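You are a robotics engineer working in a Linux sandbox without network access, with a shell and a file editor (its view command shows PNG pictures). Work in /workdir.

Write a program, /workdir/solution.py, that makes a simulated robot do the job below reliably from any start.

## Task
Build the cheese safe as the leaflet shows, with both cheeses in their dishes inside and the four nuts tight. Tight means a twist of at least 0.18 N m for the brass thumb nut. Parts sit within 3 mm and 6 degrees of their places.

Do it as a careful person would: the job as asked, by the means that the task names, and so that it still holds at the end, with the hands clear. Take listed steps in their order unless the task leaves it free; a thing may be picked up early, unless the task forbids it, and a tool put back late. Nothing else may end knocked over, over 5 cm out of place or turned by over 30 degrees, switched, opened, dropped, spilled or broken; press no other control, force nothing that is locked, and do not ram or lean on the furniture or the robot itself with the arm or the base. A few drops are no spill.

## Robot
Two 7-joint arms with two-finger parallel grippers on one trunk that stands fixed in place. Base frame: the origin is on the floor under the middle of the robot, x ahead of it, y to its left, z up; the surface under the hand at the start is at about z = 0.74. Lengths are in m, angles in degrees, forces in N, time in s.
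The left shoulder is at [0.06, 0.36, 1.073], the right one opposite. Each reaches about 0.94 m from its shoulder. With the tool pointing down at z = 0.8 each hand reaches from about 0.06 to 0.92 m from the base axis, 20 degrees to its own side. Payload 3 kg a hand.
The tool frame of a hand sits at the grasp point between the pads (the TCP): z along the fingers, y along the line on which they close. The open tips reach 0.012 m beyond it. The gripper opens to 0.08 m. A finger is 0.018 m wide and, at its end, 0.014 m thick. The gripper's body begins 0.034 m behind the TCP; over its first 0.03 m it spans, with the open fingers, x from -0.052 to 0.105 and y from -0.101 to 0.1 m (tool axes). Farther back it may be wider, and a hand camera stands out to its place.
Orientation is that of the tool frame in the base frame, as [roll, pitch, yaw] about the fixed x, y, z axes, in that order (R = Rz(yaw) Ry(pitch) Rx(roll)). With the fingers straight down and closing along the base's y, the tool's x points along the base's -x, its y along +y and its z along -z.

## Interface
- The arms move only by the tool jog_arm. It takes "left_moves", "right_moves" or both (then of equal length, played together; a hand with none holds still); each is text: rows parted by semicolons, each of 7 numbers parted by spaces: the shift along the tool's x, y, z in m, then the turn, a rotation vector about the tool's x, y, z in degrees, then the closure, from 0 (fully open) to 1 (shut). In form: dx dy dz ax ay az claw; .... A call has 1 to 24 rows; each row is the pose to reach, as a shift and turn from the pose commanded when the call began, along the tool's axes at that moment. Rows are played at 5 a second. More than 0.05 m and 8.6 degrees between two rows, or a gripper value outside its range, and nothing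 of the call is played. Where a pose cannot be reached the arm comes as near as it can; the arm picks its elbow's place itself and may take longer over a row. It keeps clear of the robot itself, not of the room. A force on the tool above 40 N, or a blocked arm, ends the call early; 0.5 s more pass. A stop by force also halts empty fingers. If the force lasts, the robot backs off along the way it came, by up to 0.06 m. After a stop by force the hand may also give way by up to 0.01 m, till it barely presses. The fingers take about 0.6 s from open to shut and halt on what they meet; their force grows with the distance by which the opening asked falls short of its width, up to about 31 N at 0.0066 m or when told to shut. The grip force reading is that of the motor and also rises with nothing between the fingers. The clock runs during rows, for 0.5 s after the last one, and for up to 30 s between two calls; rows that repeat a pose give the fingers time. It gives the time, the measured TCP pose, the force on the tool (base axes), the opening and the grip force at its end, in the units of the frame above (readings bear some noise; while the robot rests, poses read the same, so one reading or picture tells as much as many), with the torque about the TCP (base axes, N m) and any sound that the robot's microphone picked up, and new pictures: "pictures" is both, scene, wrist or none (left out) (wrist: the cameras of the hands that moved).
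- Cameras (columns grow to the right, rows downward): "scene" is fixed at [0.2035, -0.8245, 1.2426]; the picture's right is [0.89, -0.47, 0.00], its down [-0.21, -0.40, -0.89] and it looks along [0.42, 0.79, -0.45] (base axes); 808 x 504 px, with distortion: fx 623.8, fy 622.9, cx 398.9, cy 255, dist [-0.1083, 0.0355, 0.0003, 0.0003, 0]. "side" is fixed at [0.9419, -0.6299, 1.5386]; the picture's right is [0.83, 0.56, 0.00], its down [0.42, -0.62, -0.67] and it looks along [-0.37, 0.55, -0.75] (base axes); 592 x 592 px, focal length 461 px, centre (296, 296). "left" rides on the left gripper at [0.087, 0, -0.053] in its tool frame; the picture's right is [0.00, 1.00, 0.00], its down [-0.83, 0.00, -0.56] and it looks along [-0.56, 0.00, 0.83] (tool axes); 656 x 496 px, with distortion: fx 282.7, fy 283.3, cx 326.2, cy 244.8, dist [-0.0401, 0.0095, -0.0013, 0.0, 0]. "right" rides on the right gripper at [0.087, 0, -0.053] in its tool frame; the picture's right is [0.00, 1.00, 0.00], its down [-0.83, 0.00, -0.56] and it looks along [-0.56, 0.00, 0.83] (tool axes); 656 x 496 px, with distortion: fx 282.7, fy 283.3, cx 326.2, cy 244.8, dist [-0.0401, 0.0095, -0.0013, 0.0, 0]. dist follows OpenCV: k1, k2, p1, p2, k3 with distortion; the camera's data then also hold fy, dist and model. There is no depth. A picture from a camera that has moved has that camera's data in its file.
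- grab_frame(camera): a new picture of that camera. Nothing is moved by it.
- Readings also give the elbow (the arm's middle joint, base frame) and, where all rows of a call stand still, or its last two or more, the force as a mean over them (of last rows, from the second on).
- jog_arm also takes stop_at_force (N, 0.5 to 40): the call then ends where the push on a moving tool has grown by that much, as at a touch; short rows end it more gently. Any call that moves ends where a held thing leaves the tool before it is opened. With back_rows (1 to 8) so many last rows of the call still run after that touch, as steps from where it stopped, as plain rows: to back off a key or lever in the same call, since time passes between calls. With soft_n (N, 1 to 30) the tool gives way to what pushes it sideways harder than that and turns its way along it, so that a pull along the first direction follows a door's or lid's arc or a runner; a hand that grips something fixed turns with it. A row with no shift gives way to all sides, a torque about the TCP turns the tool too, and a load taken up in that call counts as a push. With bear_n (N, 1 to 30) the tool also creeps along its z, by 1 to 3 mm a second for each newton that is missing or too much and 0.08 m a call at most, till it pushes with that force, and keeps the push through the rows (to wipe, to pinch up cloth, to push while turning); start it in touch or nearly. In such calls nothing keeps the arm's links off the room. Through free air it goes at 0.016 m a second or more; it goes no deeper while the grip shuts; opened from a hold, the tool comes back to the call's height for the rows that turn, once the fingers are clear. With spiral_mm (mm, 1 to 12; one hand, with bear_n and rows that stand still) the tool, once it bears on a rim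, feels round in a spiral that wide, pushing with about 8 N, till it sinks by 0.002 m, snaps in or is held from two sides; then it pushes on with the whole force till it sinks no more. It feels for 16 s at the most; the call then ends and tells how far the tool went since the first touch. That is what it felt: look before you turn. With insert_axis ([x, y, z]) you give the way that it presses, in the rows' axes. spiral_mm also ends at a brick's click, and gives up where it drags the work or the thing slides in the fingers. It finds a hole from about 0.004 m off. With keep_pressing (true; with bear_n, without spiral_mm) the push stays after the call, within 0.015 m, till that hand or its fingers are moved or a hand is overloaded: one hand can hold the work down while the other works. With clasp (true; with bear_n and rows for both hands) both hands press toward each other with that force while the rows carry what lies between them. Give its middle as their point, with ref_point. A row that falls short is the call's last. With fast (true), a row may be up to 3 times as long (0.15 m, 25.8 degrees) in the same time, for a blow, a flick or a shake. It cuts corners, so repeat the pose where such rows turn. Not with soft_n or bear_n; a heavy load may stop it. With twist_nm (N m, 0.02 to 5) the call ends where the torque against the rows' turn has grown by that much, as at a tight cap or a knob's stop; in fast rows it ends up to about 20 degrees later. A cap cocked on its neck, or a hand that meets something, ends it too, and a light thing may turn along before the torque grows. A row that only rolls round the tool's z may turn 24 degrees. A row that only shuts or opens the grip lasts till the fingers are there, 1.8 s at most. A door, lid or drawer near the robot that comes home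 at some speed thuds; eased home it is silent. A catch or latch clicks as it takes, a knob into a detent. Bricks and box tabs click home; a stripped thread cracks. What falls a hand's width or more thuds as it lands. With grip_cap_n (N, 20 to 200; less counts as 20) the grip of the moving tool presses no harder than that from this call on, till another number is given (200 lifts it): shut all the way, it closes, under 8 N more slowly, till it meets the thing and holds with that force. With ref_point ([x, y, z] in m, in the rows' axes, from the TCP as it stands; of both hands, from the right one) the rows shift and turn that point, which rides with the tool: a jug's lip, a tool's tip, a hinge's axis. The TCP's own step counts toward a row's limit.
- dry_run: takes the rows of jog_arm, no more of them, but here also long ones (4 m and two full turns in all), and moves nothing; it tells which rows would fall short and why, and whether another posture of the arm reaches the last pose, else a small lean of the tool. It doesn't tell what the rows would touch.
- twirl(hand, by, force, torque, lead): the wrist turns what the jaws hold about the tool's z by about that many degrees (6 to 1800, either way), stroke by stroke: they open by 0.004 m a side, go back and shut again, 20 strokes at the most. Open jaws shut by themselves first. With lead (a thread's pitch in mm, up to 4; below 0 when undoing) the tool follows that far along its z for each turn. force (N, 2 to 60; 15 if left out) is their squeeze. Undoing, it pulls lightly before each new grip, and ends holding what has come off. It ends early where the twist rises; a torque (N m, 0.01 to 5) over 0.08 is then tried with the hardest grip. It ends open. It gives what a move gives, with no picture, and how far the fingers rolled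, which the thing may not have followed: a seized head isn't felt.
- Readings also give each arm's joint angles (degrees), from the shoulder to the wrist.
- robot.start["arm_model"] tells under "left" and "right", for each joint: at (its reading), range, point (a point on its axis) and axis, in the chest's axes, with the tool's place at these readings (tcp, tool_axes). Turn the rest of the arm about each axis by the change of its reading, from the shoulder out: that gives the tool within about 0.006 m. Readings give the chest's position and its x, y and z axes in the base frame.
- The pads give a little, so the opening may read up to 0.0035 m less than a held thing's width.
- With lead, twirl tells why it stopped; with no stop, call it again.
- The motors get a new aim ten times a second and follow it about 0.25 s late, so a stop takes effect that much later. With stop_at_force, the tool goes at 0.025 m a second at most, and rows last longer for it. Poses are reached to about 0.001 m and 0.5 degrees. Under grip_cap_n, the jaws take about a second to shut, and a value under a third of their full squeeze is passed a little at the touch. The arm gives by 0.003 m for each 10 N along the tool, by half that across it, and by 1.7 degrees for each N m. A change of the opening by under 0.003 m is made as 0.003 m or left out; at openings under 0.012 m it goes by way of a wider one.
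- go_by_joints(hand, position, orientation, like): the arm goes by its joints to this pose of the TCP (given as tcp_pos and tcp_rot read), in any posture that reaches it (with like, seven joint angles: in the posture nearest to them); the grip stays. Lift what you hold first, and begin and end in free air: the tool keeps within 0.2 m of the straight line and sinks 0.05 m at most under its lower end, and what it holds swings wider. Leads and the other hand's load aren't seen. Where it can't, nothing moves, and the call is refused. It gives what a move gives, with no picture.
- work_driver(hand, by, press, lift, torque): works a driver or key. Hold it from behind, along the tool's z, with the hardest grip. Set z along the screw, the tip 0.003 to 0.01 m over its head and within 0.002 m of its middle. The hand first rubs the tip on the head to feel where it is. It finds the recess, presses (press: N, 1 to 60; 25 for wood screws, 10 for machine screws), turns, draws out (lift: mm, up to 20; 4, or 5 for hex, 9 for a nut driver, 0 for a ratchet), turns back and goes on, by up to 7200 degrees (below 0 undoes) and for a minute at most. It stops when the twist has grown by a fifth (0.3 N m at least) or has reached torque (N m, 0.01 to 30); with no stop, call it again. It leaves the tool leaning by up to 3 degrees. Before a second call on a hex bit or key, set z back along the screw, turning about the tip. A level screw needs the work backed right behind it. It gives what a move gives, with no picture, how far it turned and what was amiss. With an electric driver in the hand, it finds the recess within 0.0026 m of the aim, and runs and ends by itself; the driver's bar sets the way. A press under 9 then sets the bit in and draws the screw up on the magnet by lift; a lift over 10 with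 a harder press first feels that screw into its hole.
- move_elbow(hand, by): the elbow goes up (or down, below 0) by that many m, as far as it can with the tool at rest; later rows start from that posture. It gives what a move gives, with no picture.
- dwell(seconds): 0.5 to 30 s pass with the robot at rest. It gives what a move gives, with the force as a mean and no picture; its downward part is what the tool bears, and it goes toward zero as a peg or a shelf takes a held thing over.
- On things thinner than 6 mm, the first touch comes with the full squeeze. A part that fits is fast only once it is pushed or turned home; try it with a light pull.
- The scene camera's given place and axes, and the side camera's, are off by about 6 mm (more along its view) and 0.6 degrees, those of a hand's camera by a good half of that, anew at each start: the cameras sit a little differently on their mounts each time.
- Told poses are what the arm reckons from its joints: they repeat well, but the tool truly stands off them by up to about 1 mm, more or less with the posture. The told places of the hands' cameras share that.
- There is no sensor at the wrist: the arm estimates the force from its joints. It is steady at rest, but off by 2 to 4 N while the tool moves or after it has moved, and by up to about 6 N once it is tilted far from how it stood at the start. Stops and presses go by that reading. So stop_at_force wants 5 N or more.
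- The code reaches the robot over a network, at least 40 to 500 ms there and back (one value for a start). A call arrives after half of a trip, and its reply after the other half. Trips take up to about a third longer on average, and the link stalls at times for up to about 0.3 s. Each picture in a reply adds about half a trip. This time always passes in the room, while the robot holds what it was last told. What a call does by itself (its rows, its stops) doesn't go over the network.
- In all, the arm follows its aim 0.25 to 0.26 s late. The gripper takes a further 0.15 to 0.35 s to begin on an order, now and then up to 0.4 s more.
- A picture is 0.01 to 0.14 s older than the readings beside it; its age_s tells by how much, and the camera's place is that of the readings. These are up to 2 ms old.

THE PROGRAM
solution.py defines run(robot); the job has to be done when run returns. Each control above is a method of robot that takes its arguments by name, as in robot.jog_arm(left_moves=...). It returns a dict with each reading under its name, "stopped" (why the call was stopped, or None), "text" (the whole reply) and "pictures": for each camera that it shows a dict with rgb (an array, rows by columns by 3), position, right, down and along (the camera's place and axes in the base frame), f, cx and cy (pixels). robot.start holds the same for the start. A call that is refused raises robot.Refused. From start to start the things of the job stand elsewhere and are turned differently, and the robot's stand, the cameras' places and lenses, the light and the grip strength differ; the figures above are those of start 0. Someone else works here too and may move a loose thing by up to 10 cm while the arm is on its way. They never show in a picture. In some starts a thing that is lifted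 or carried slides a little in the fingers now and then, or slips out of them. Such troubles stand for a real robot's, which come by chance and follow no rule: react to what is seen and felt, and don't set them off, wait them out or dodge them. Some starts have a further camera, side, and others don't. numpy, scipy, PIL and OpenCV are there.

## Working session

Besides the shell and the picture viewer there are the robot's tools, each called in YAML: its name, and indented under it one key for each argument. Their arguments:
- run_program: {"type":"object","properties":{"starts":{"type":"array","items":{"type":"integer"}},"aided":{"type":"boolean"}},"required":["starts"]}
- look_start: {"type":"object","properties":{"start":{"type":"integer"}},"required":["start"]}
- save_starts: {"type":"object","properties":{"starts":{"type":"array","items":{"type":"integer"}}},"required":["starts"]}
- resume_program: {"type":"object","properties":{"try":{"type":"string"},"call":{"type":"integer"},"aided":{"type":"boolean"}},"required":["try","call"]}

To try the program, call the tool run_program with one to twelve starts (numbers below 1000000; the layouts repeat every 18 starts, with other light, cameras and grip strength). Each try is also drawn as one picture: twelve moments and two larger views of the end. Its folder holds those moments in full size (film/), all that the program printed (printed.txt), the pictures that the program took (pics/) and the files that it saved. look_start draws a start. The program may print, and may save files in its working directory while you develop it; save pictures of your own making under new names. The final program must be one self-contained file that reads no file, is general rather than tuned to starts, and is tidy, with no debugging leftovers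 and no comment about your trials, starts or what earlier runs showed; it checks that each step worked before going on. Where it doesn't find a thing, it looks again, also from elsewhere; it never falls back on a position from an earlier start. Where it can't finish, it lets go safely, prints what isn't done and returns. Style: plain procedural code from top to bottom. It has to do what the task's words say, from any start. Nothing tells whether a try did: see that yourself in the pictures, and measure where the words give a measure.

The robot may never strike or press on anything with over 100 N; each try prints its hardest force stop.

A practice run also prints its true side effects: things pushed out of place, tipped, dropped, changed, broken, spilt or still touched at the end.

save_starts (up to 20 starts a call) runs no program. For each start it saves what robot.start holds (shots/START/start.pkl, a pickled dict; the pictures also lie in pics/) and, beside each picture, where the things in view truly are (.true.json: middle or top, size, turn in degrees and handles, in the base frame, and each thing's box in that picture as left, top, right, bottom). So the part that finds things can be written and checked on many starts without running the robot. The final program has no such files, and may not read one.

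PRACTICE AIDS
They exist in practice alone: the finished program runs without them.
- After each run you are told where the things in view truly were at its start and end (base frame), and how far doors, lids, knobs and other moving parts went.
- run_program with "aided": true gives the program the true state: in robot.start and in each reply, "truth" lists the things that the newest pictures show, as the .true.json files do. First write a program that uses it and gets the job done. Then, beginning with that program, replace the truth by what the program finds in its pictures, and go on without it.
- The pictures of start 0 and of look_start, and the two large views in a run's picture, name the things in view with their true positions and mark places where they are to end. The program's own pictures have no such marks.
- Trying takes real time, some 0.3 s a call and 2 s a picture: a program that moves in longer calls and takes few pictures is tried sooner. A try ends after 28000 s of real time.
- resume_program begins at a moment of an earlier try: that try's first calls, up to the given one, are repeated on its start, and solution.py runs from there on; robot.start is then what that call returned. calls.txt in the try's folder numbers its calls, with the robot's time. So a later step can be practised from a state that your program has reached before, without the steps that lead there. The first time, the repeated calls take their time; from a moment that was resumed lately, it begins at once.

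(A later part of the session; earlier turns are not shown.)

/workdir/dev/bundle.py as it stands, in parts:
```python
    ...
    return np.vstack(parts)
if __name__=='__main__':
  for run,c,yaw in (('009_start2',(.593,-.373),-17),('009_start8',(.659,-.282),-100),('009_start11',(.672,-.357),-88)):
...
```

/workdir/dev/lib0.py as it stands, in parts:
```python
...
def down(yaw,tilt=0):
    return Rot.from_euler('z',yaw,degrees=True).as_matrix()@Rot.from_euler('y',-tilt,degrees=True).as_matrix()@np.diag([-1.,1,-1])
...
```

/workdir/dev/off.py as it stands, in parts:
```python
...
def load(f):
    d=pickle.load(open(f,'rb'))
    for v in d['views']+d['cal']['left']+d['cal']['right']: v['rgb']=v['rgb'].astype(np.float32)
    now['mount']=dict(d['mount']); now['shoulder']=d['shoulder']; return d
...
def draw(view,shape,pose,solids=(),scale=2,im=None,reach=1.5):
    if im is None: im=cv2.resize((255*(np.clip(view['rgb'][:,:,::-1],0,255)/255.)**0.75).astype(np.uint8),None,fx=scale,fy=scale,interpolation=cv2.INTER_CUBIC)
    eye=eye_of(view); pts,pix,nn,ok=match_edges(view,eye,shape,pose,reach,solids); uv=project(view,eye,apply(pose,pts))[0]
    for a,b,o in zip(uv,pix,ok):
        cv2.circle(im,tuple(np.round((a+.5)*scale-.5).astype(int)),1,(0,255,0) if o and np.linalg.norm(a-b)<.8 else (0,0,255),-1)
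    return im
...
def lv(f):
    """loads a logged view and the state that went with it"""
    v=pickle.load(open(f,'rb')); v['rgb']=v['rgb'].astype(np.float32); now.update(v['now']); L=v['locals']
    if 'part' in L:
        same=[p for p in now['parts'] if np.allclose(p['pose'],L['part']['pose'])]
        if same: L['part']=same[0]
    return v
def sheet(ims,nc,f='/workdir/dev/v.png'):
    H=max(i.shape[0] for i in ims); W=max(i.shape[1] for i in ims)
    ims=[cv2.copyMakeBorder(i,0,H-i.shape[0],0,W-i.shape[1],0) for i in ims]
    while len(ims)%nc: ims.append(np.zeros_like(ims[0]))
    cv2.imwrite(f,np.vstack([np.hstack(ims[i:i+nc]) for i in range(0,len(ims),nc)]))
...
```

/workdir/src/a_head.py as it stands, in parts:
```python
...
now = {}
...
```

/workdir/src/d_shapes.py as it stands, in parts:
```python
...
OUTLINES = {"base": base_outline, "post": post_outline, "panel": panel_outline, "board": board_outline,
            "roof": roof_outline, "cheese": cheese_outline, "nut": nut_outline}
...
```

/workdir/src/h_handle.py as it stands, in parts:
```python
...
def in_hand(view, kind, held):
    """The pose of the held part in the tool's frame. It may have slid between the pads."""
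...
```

View /workdir/runs/022_start301/film.png

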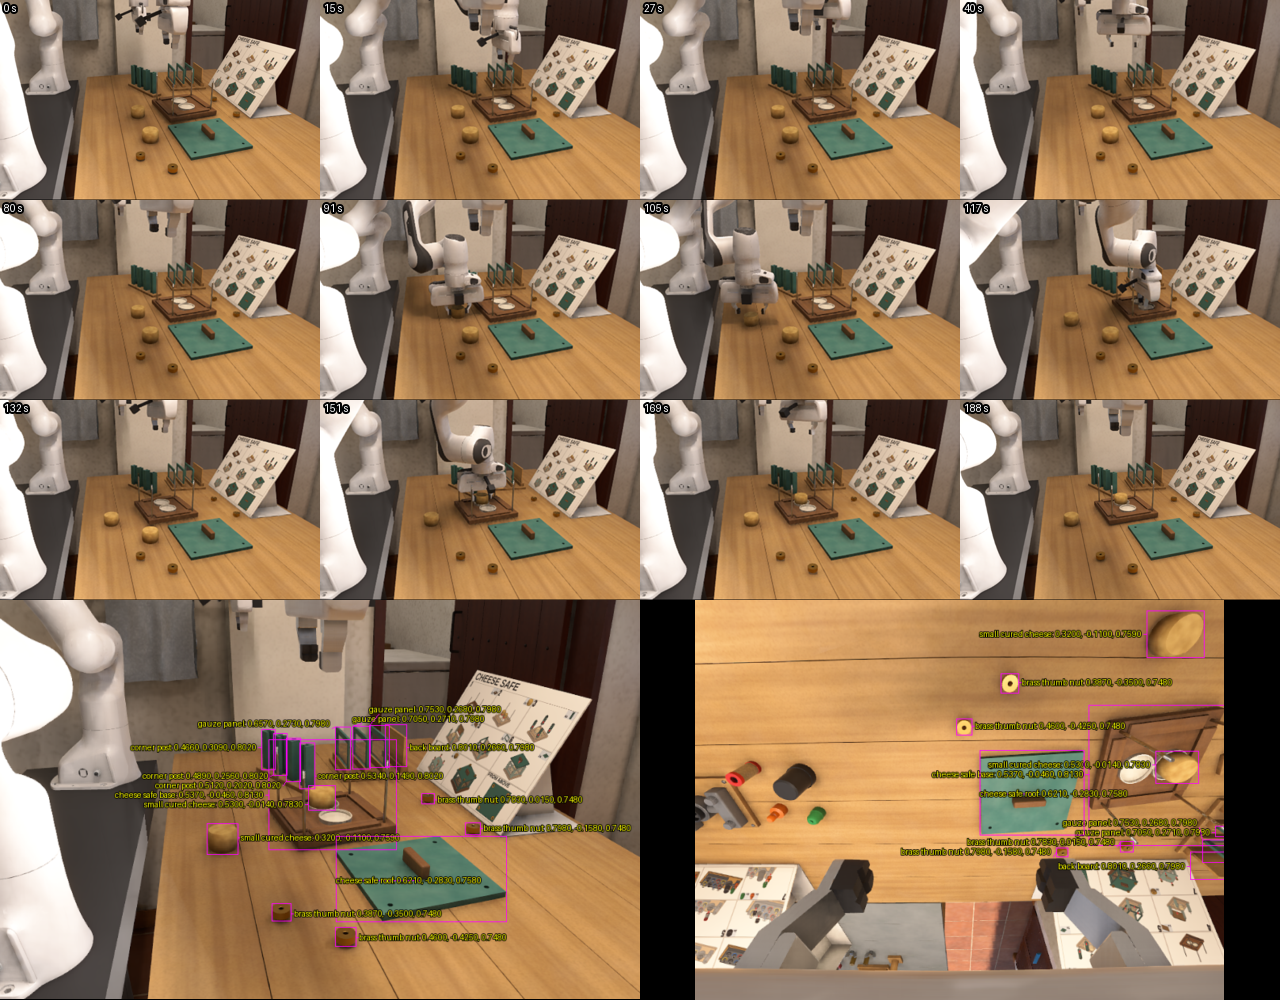

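```bash
cd /workdir && grep -E "^(17[4-9]|18[0-7]) " runs/022_start303/track.txt | cut -c1-120; echo; grep -E "^(20[3-9]|21[0-6]) " runs/022_start304/track.txt | cut -c1-120; grep -E "^\[(20[0-9]|21[0-9]|22[0-9])\]" runs/022_start304/log.txt | cut -c1-150; echo;  grep -E "^(6[0-9]|7[0-5]) " runs/022_start301/track.txt | cut -c1-120
cat > dev/y1.py <<'E'
exec(open('/workdir/dev/off.py').read())
ims=[]
for f in sys.argv[1:]:
    v=lv(f); L=v['locals']; k=L['kind']; h=L['plan']['held']
    h2=in_hand(v,k,h)
    im=draw(v,OUTLINES[k],v['tool']@h2,scale=1)
    ims.append(im)
sheet(ims,2)
E
python3 dev/y1.py runs/022_start303/v178.pkl runs/022_start303/v197.pkl runs/022_start301/v065.pkl runs/022_start304/v206.pkl
```

```text
174 set_fingers l t=359.0 p [735.1 233.9 837.4] rot [-180.    -0.1   66. ] w 5.4 F [-1.1 -0.8  0.9] elbow [ 312  249 124
175 move l t=360.4 p [735.3 234.6 867.2] rot [-180.    -0.1   66. ] w 5.4 F [-1.3 -0.6 -0.2] elbow [ 303  253 1263] q [ 
176 move l t=361.4 p [735.4 234.6 945.9] rot [179.9   0.3  66.1] w 5.4 F [ 0.2  0.3 -1.2] elbow [ 281  261 1292] q [  33
177 move l t=364.5 p [498.5   2.8 997.5] rot [-179.9   -0.2   75.8] w 5.4 F [-0.7 -0.7  1.6] elbow [ 147  269 1375] q [ 
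179 move l t=366.4 p [576.  -27.1 966.4] rot [-180.     5.    75.9] w 5.4 F [0.1 0.8 0.2] elbow [ 196  216 1333] q [ 56 
180 move l t=371.1 p [575.8 -29.7 941.4] rot [179.5   2.   75.9] w 5.4 F [0.4 2.5 6. ] elbow [ 200  204 1324] q [ 56  26
181 move l t=372.7 p [576.2 -27.9 938.4] rot [179.7   1.5  75.9] w 5.4 F [-0.5  3.  -0.5] elbow [ 201  204 1323] q [ 56 
182 still_holding l t=374.0 p [575.3 -28.4 939. ] rot [179.6   1.1  76. ] w 5.4 F [-0.1  3.3  1.3] elbow [ 200  203 1323
183 move l t=375.9 p [575.2 -29.1 996.4] rot [179.7   1.4  75.9] w 5.4 F [ 0.9 -0.1 -1.6] elbow [ 190  221 1338] q [ 56 
184 move l t=378.8 p [734.3 235.3 946.8] rot [-180.     0.1   66.6] w 5.4 F [ 0.2 -0.6 -1.1] elbow [ 281  265 1294] q [ 
185 move l t=379.9 p [735.1 233.  927.5] rot [-180.     0.1   65.5] w 5.4 F [-1.3 -0.4  0.9] elbow [ 287  263 1287] q [ 
186 lower l t=384.5 p [736.8 237.5 844.9] rot [179.9   0.2  66.1] w 5.4 F [-1.2 -0.9  0.5] elbow [ 312  254 1252] q [  3
187 set_fingers l t=386.2 p [736.8 237.4 844.9] rot [179.8   0.2  66.1] w 30.6 F [-1.2 -1.   0.9] elbow [ 312  254 1252]

203 set_fingers r t=383.8 p [629.6 103.1 837.1] rot [179.7  -0.1 -61.2] w 5.3 F [-0.3  1.7 -0.3] elbow [ 336 -236 1196] 
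204 move r t=385.1 p [629.1 103.1 867.5] rot [-179.7   -0.2  -61.2] w 5.3 F [ 1.   0.9 -2. ] elbow [ 330 -240 1213] q [ 
205 move r t=386.1 p [629.5 103.2 947.1] rot [179.8   0.  -61.1] w 5.3 F [ 0.3 -0.2 -3.2] elbow [ 317 -248 1241] q [ 13 
206 move r t=390.4 p [421.5 -87.1 995. ] rot [ 179.8    0.2 -176.1] w 5.3 F [ 3.3 -1.2 -1.1] elbow [  56 -313 1396] q [ 
208 move r t=392.0 p [ 443.5 -168.6  966.8] rot [ 179.8    5.3 -176.3] w 5.3 F [ 1.2 -1.1  0. ] elbow [  47 -316 1396] q
209 move r t=396.7 p [ 445.2 -165.9  942.4] rot [-180.     2.  -175.8] w 5.3 F [ 1.8 -0.3  0. ] elbow [  77 -317 1396] q
210 still_holding r t=397.8 p [ 444.8 -166.9  942.9] rot [ 179.8    1.7 -175.9] w 5.3 F [ 1.6 -0.5 -0.2] elbow [  77 -31
211 move r t=399.6 p [ 445.1 -166.1  995.7] rot [ 179.8    1.5 -175.9] w 5.3 F [ 1.  -0.6 -1.8] elbow [  39 -318 1396] q
212 move r t=403.9 p [628.4 103.1 945.1] rot [179.7   0.  -61.1] w 5.3 F [ 0.6 -0.1 -1.1] elbow [ 312 -242 1244] q [ 16 
213 move r t=404.9 p [630.  102.8 927.5] rot [-179.7    0.   -61.2] w 5.3 F [ 1.9 -1.8 -2.8] elbow [ 315 -242 1240] q [ 
214 lower r t=409.4 p [629.2 103.6 838.3] rot [179.7  -0.4 -61.7] w 5.3 F [ 2.7 -0.2  3. ] elbow [ 333 -232 1199] q [ 17
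215 lower r t=410.2 p [629.3 103.9 838.2] rot [179.7  -0.4 -61.7] w 5.3 F [ 2.6 -0.7  3.2] elbow [ 333 -232 1198] q [ 17
216 set_fingers r t=411.7 p [628.5 103.2 836. ] rot [179.8  -0.1 -61.6] w 31.5 F [ 0.8 -0.1 -2.9] elbow [ 333 -233 1198]
[200]    fit standing/panel_outline share 0.76 d [ 0.2 -0.6  0. ] rot [ 0.   0.  -0.2] at [629.5 103.  845. ]
[205]   plan right 0 0 0 0.9 w 0.0053
[207]    fit in_hand/outline share 0.51 d [ 0.3 -0.1  2.6] rot [ 0.1  1.4 -0.2] at [421.2 -87.2 992.4]
[207]    fit find_safe/safe_outline share 0.72 d [-0.4 -0.4 -1.2] rot [0.  0.  0.1] at [440.6 -85.3 738.8]
[209] jog_arm stop: stopped in row 20 (right hand): the force on the tool changed by as mu {}
[209] EVENT   insert panel False [-1.6  1.1 88. ] [ 1.8 -0.3  0. ]
[211] set_down panel
[219]    fit standing/panel_outline share 0.87 d [-0.1 -0.   0. ] rot [ 0.   0.  -0.4] at [628.6 103.9 845. ]
[224]   plan right 0 0 0 0.9 w 0.0053
[226]    fit in_hand/outline share 0.65 d [-0.7 -0.2  1.3] rot [-0.1 -0.2 -0. ] at [424.6 -87.2 994.9]
[226]    fit find_safe/safe_outline share 0.64 d [ 0.9  0.3 -0.9] rot [0. 0. 0.] at [440.5 -85.9 739.1]

60 lower r t=138.6 p [ 435.5 -254.9  764.1] rot [-179.9   -0.3 -120. ] w 80.0 F [ 1.  -1.8  2.5] elbow [ 241 -335 1344] 
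61 set_fingers r t=141.6 p [ 435.5 -254.8  764.2] rot [-180.    -0.3 -120. ] w 53.4 F [ 0.8 -1.2  1.9] elbow [ 241 -335 
62 move r t=142.8 p [ 435.  -255.2  793.4] rot [-180.    -0.3 -120. ] w 53.4 F [-0.1 -1.8  0.2] elbow [ 211 -342 1362] q
63 move r t=143.6 p [ 435.4 -254.8  813.5] rot [-179.7    0.3 -120. ] w 53.4 F [ 0.  -1.1  1.8] elbow [ 189 -344 1373] q
64 move r t=147.0 p [538.7 -38.1 936.9] rot [-180.     0.1  -82.7] w 53.0 F [ 1.2 -1.4 -0.3] elbow [ 214 -303 1355] q [ 
66 move r t=148.7 p [533.  -12.3 805.7] rot [179.9   1.3 -82.8] w 53.0 F [-1.2 -1.6  1.2] elbow [ 284 -275 1295] q [ 14 
67 lower r t=150.6 p [534.2 -13.5 792.8] rot [-179.9    1.1  -83.3] w 53.0 F [-2.  -3.2  3. ] elbow [ 289 -271 1288] q [
68 still_holding r t=151.8 p [534.2 -13.5 792.8] rot [-179.9    1.1  -83.3] w 53.0 F [-1.9 -3.   3.2] elbow [ 289 -271 1
69 move r t=155.4 p [534.3 -14.  935.2] rot [180.    1.1 -83.3] w 53.0 F [-1.4 -2.9  0.8] elbow [ 220 -297 1351] q [  8 
70 move r t=156.3 p [538.  -39.9 936. ] rot [180.    1.1 -82.8] w 53.0 F [ 0.5 -1.4 -0.4] elbow [ 213 -305 1356] q [  6 
72 move r t=158.1 p [533.1 -13.1 805.9] rot [-179.8    1.7  -82.8] w 53.0 F [-0.2 -0.7 -0.7] elbow [ 283 -276 1296] q [ 
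73 lower r t=160.3 p [532.4 -14.1 792.6] rot [-180.     1.6  -82.9] w 53.0 F [ 0.1 -1.8  3.6] elbow [ 289 -273 1289] q [
74 still_holding r t=161.5 p [532.5 -14.1 792.6] rot [-180.     1.6  -82.9] w 53.0 F [ 0.  -1.8  3.7] elbow [ 289 -273 1
75 move r t=164.5 p [532.8 -14.1 913.4] rot [-179.9    1.6  -82.9] w 48.4 F [-0.1  0.3  1.2] elbow [ 230 -295 1344] q [ Traceback (most recent call last):
  File "/workdir/dev/y1.py", line 4, in <module>
    v=lv(f); L=v['locals']; k=L['kind']; h=L['plan']['held']
  File "<string>", line 24, in lv
FileNotFoundError: [Errno 2] No such file or directory: 'runs/022_start304/v206.pkl'
```

View /workdir/dev/v.png

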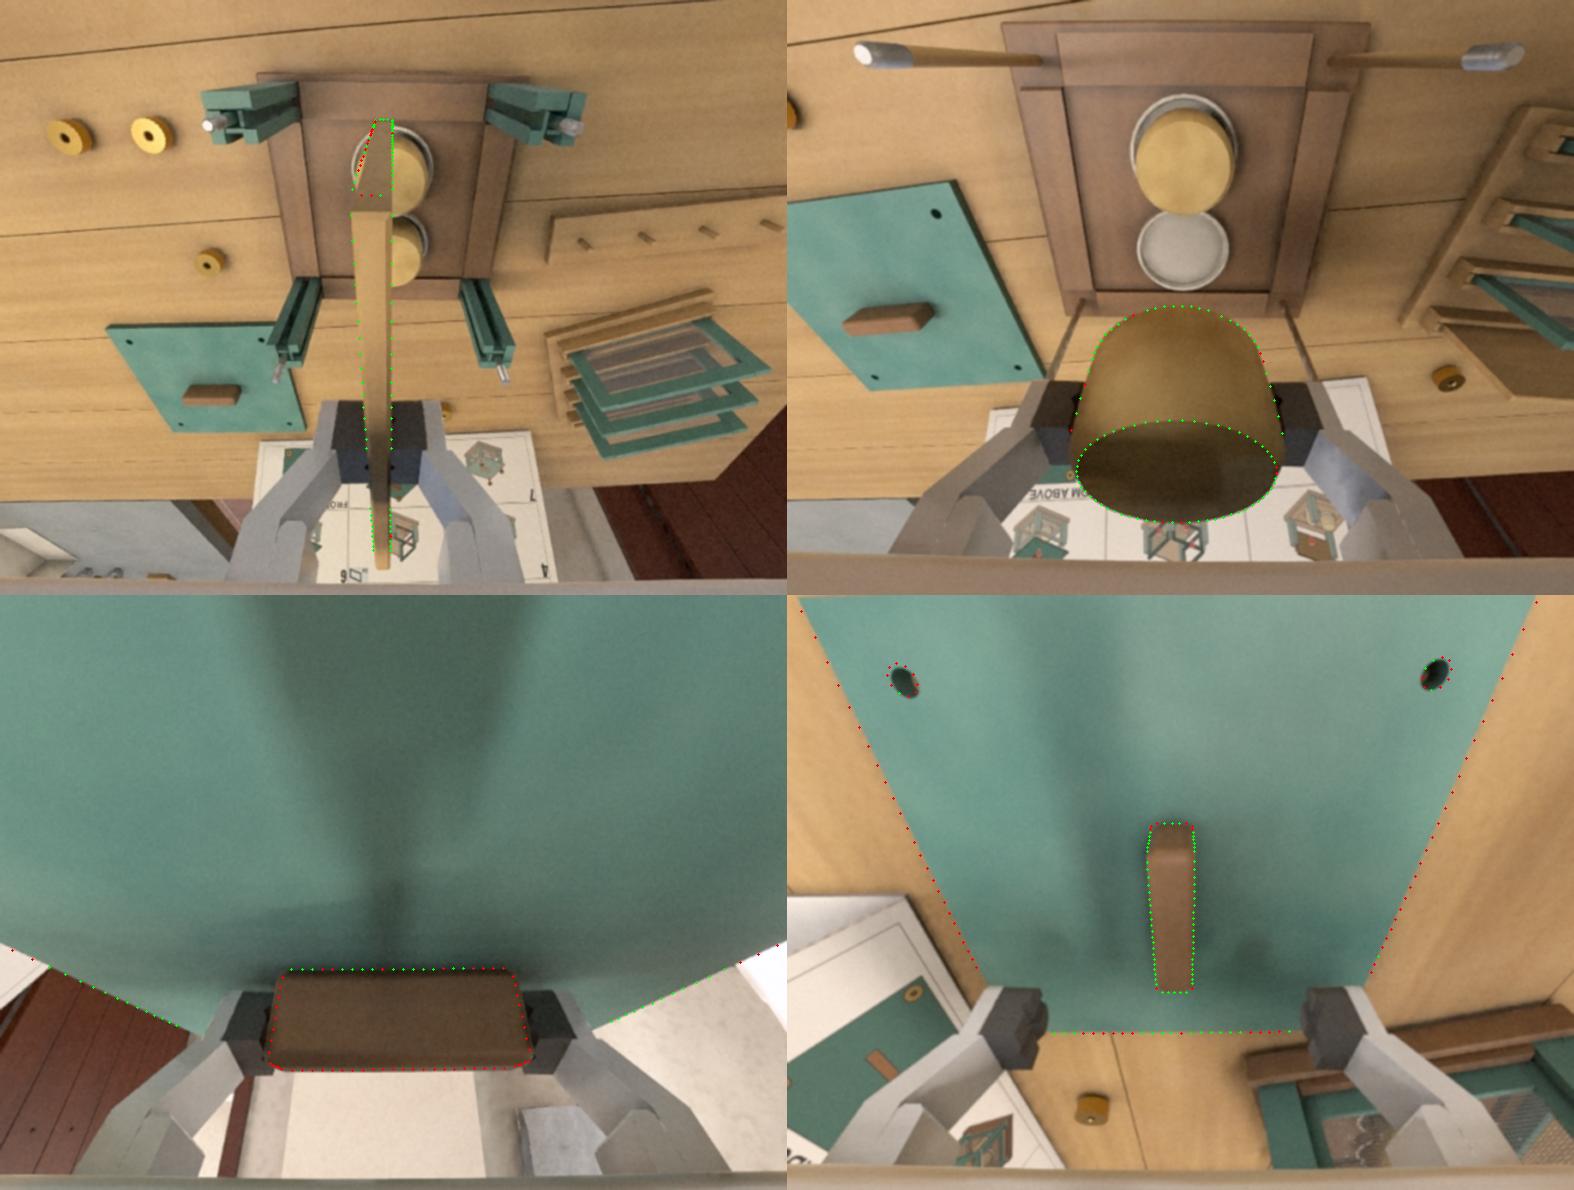

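```bash
cd /workdir && python3 dev/y1.py runs/022_start303/v178.pkl runs/022_start303/v197.pkl runs/022_start301/v065.pkl runs/022_start304/v207.pkl
```

```text
(no output)
```

View /workdir/dev/v.png

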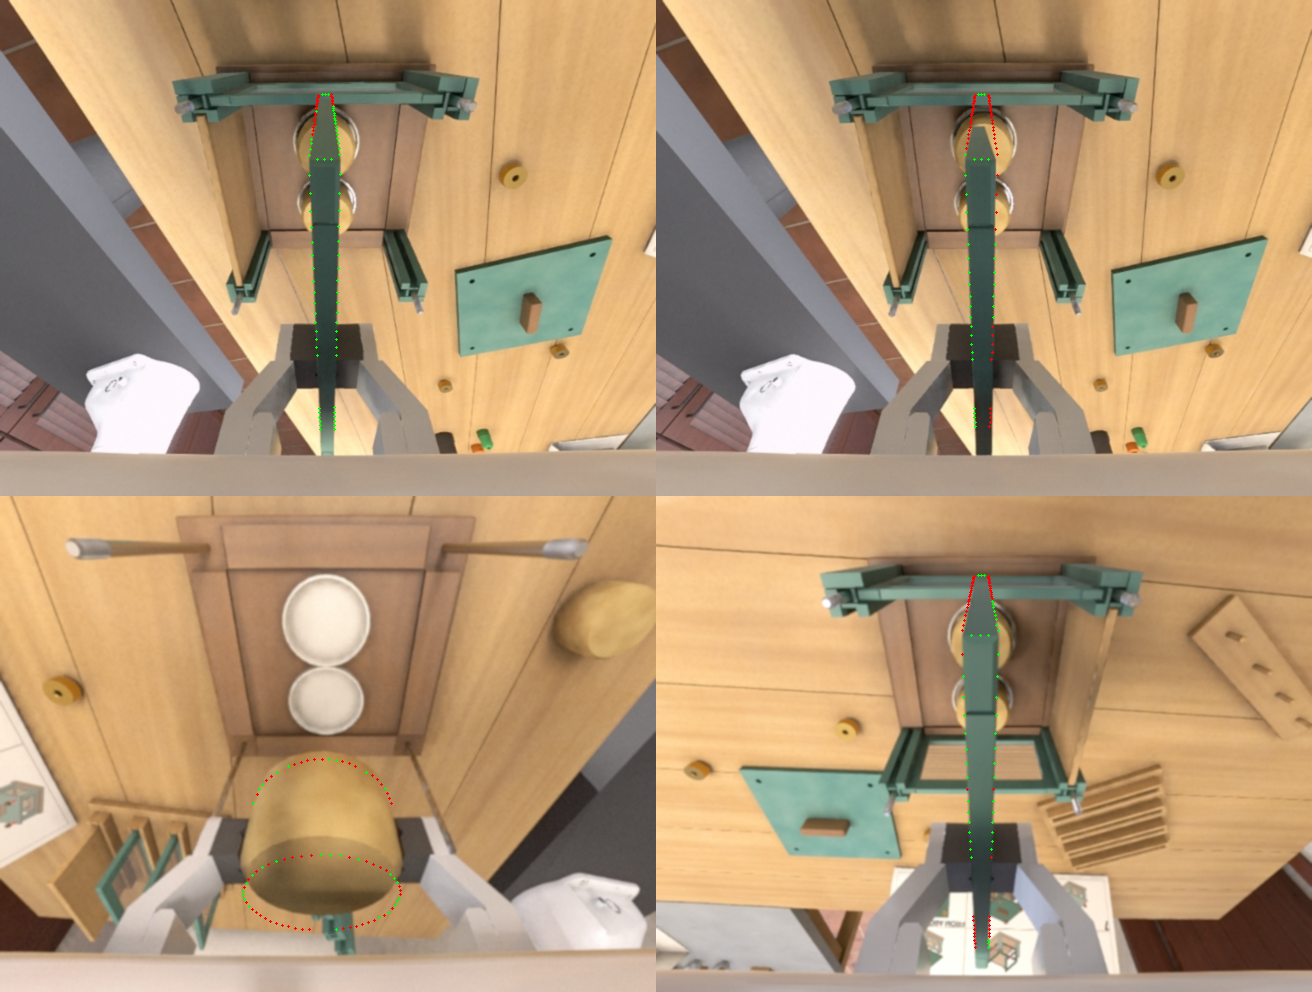

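```bash
cd /workdir && ls runs/021_start199 | grep -v "^v\|^cp"; ls runs | grep 021 | tr '\n' ' '; cat > dev/y2.py <<'E'
exec(open('/workdir/dev/off.py').read())
def ld(f):
    d=pickle.load(open(f,'rb')); now.update(d['now'])
    for v in d['views']: v['rgb']=v['rgb'].astype(np.float32)
    return d
def pic(v): return (255*(np.clip(v['rgb'][:,:,::-1],0,255)/255.)**0.85).astype(np.uint8)
if __name__=='__main__' and len(sys.argv)>1:
    ims=[]
    for k in sys.argv[1:]:
      for f in sorted(glob.glob('/workdir/runs/021_*/drop*_%s.pkl'%k)):
        d=ld(f); v=d['views'][0]; im=cv2.resize(pic(v)[:400,40:616],None,fx=.66,fy=.66,interpolation=cv2.INTER_AREA).copy()
        cv2.putText(im,f[-22:].split('t',1)[-1].replace('/drop',' ')[:-4],(2,14),0,.5,(0,0,255),1); ims.append(im)
    sheet(ims,4)
E
python3 dev/y2.py panel board
```

```text
calls.txt
drop043_nut.pkl
drop087_post.pkl
drop164_board.pkl
drop180_panel.pkl
drop199_nut.pkl
film
film.png
log.txt
pics
printed.txt
solution.py
track.txt
021_start115 021_start199 021_start200 021_start203 021_start206 021_start209 021_start210 021_start213 021_start214 021_start215 
```

View /workdir/dev/v.png

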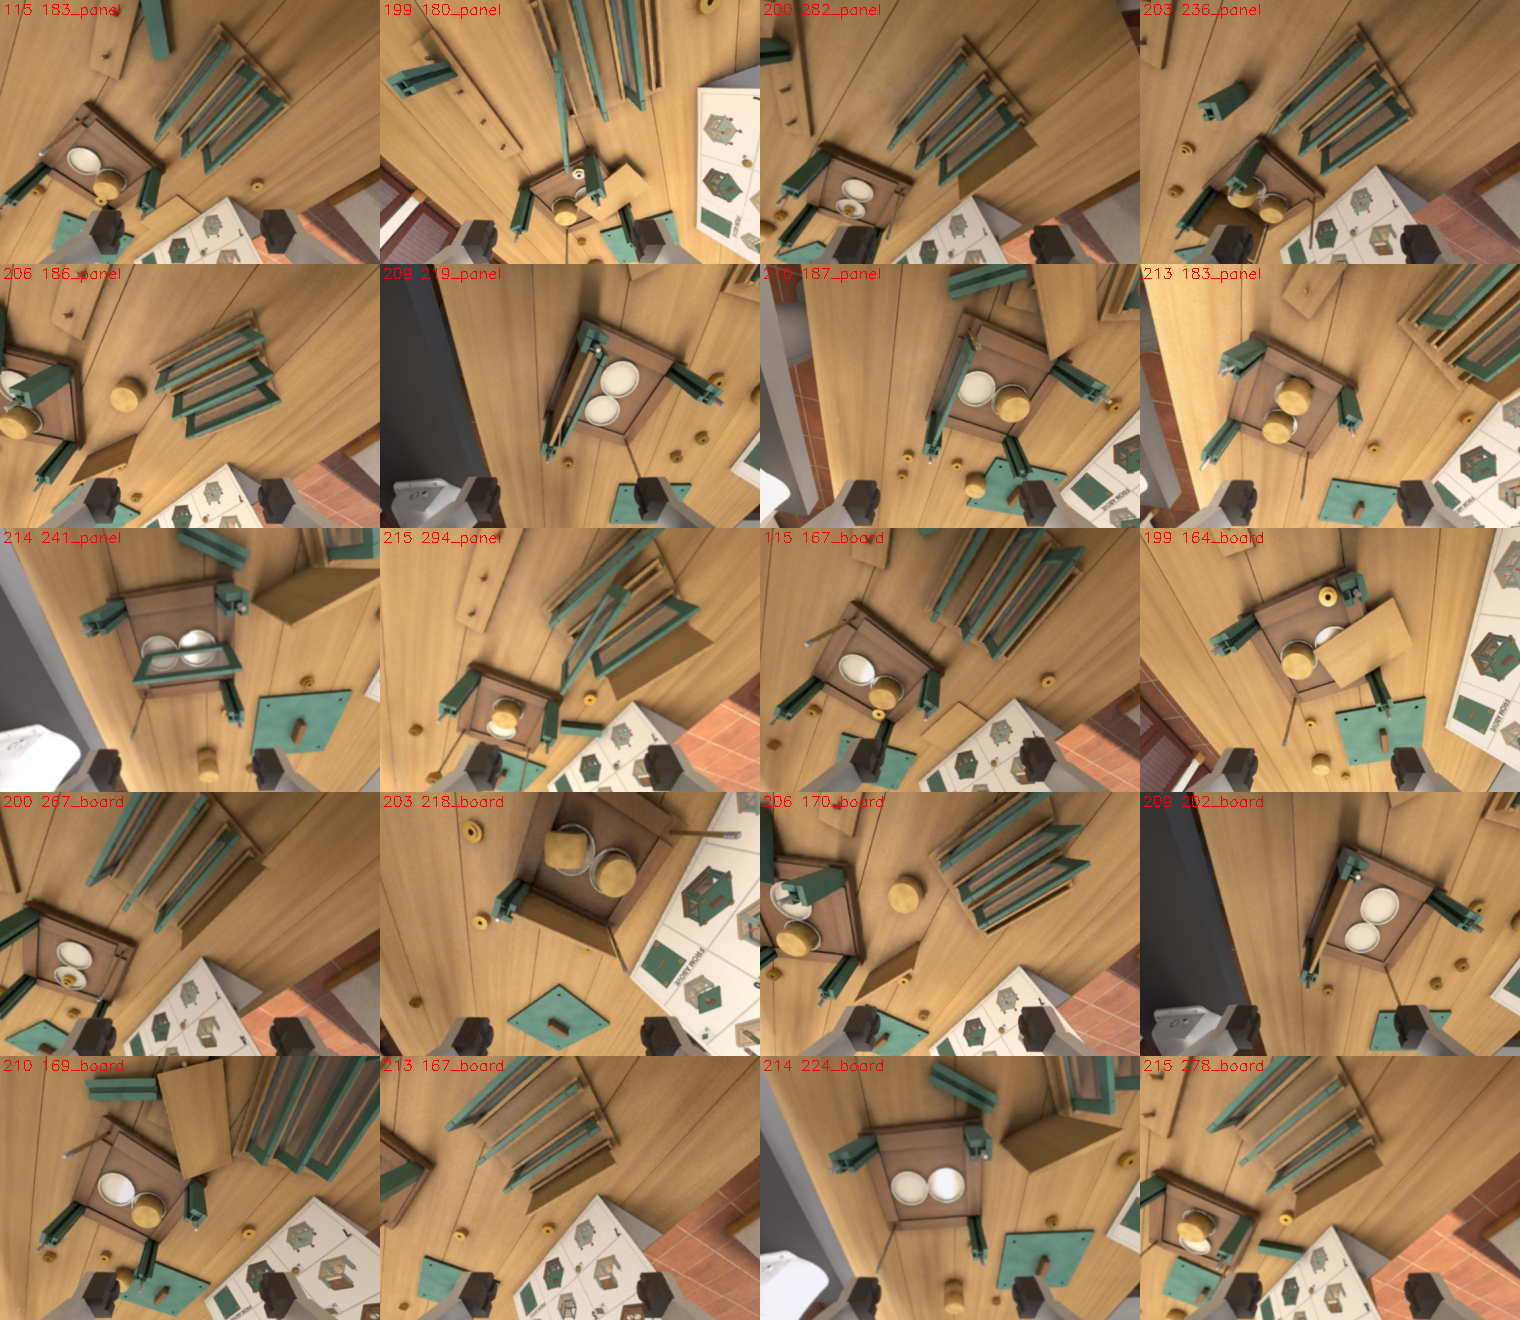

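```bash
cd /workdir && python3 dev/y2.py post cheese && cp dev/v.png dev/v2.png && python3 dev/y2.py nut
```

```text
(no output)
```

View /workdir/dev/v2.png

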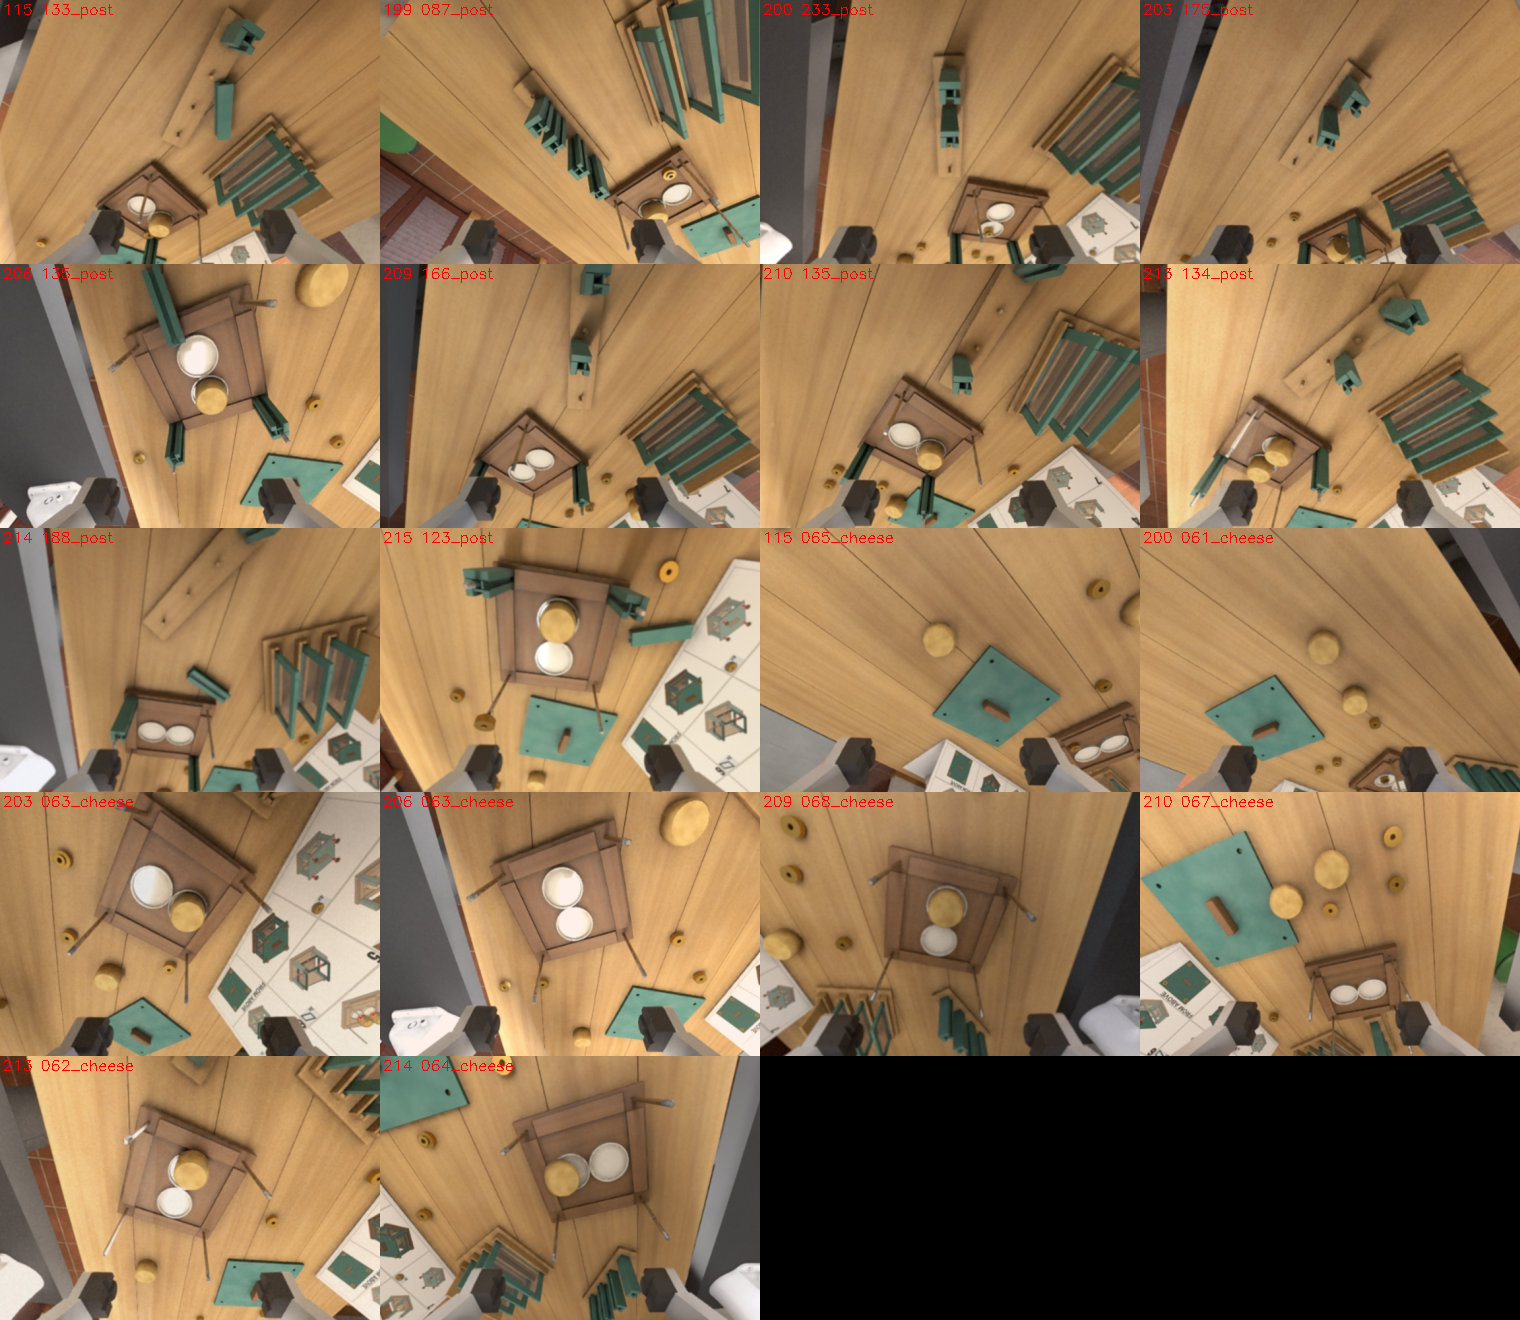

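View /workdir/dev/v.png

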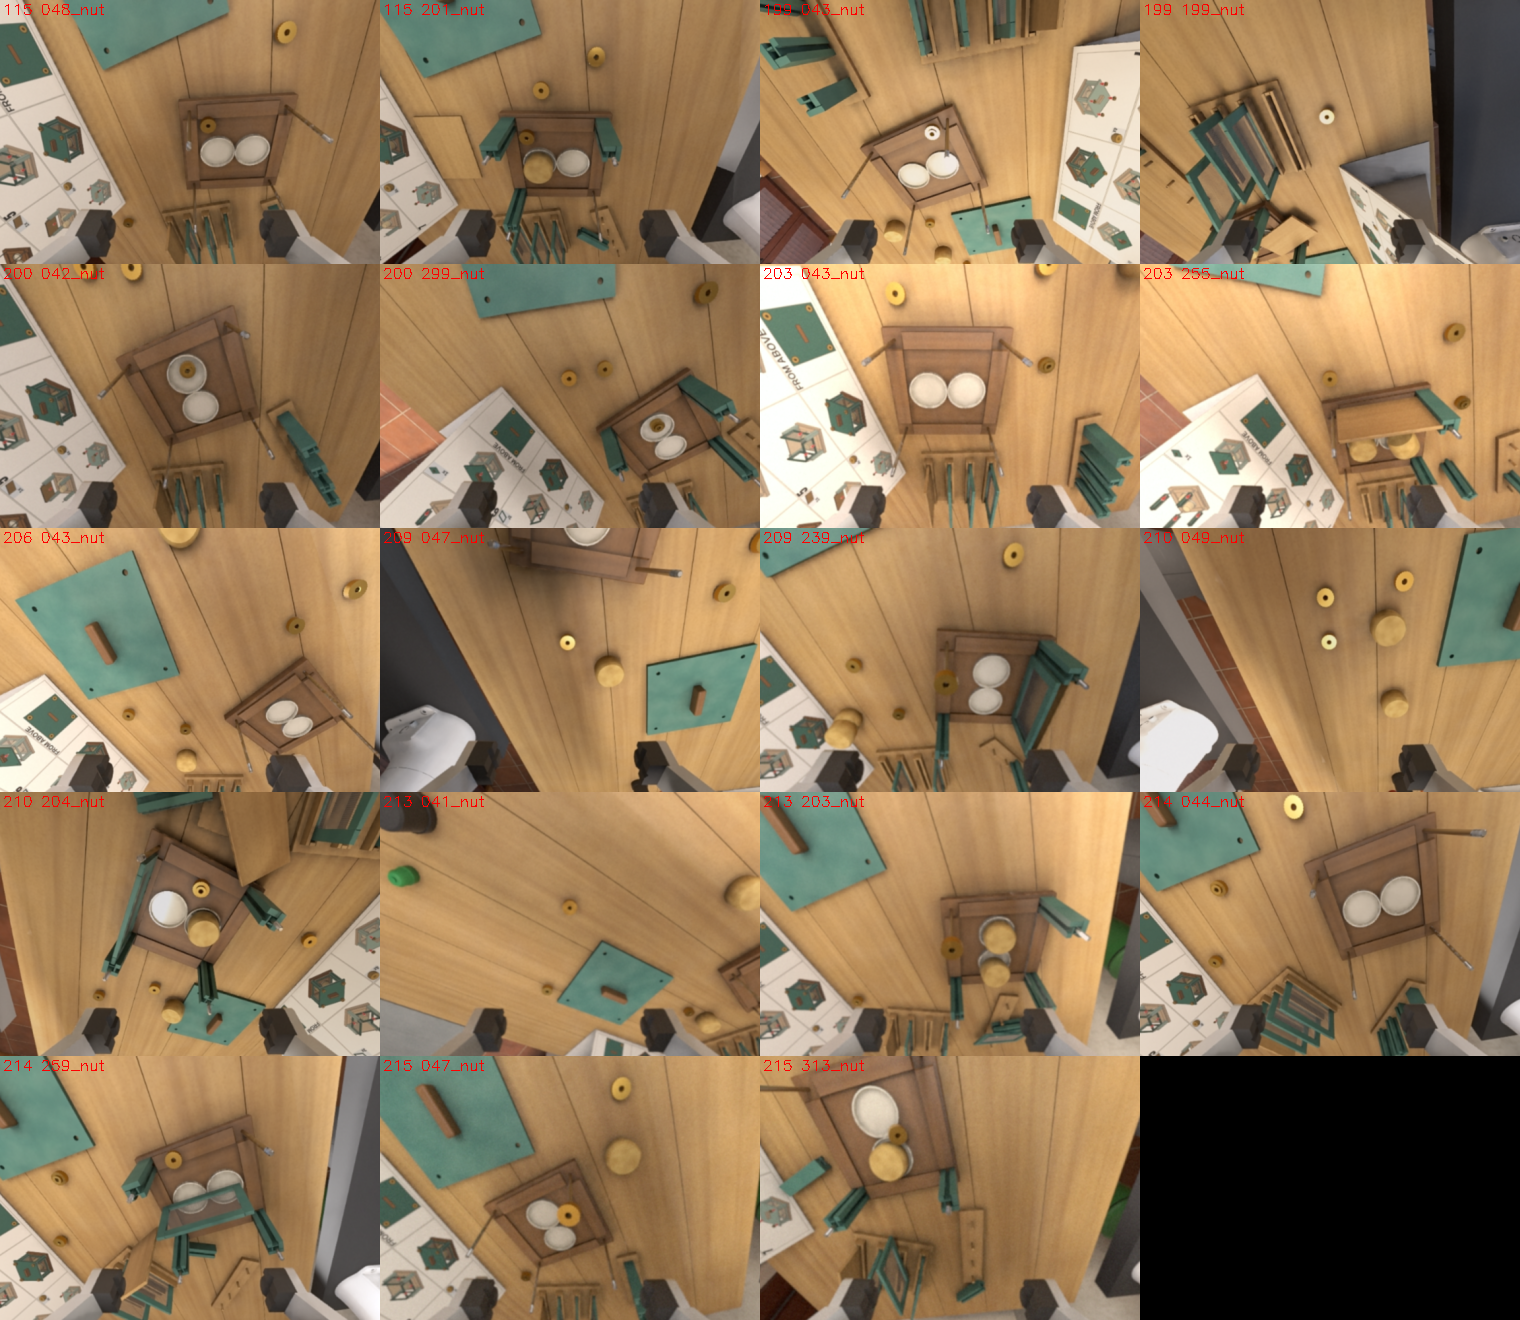

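```bash
cd /workdir && cp -r src src_bak2
cat > dev/y3.py <<'E'
exec(open('/workdir/dev/y2.py').read().split("if __name__")[0])
# measure details: rectified crops of a panel face, a lying post and an upside-down nut
ims=[]
for f,i in (('021_start214/drop241_panel',0),('021_start214/drop241_panel',1),('021_start214/drop188_post',0),('021_start214/drop188_post',1),('021_start214/drop188_post',2),('021_start206/drop135_post',0),('021_start206/drop135_post',1),('021_start206/drop135_post',2),('021_start203/drop043_nut',0)):
    d=ld('/workdir/runs/%s.pkl'%f); v=d['views'][i]
    p={'021_start214/drop241_panel':None}.get(f)
    im=pic(v); ims.append(im[:400,78:578])
sheet(ims,3)
E
python3 dev/y3.py
```

```text
(no output)
```

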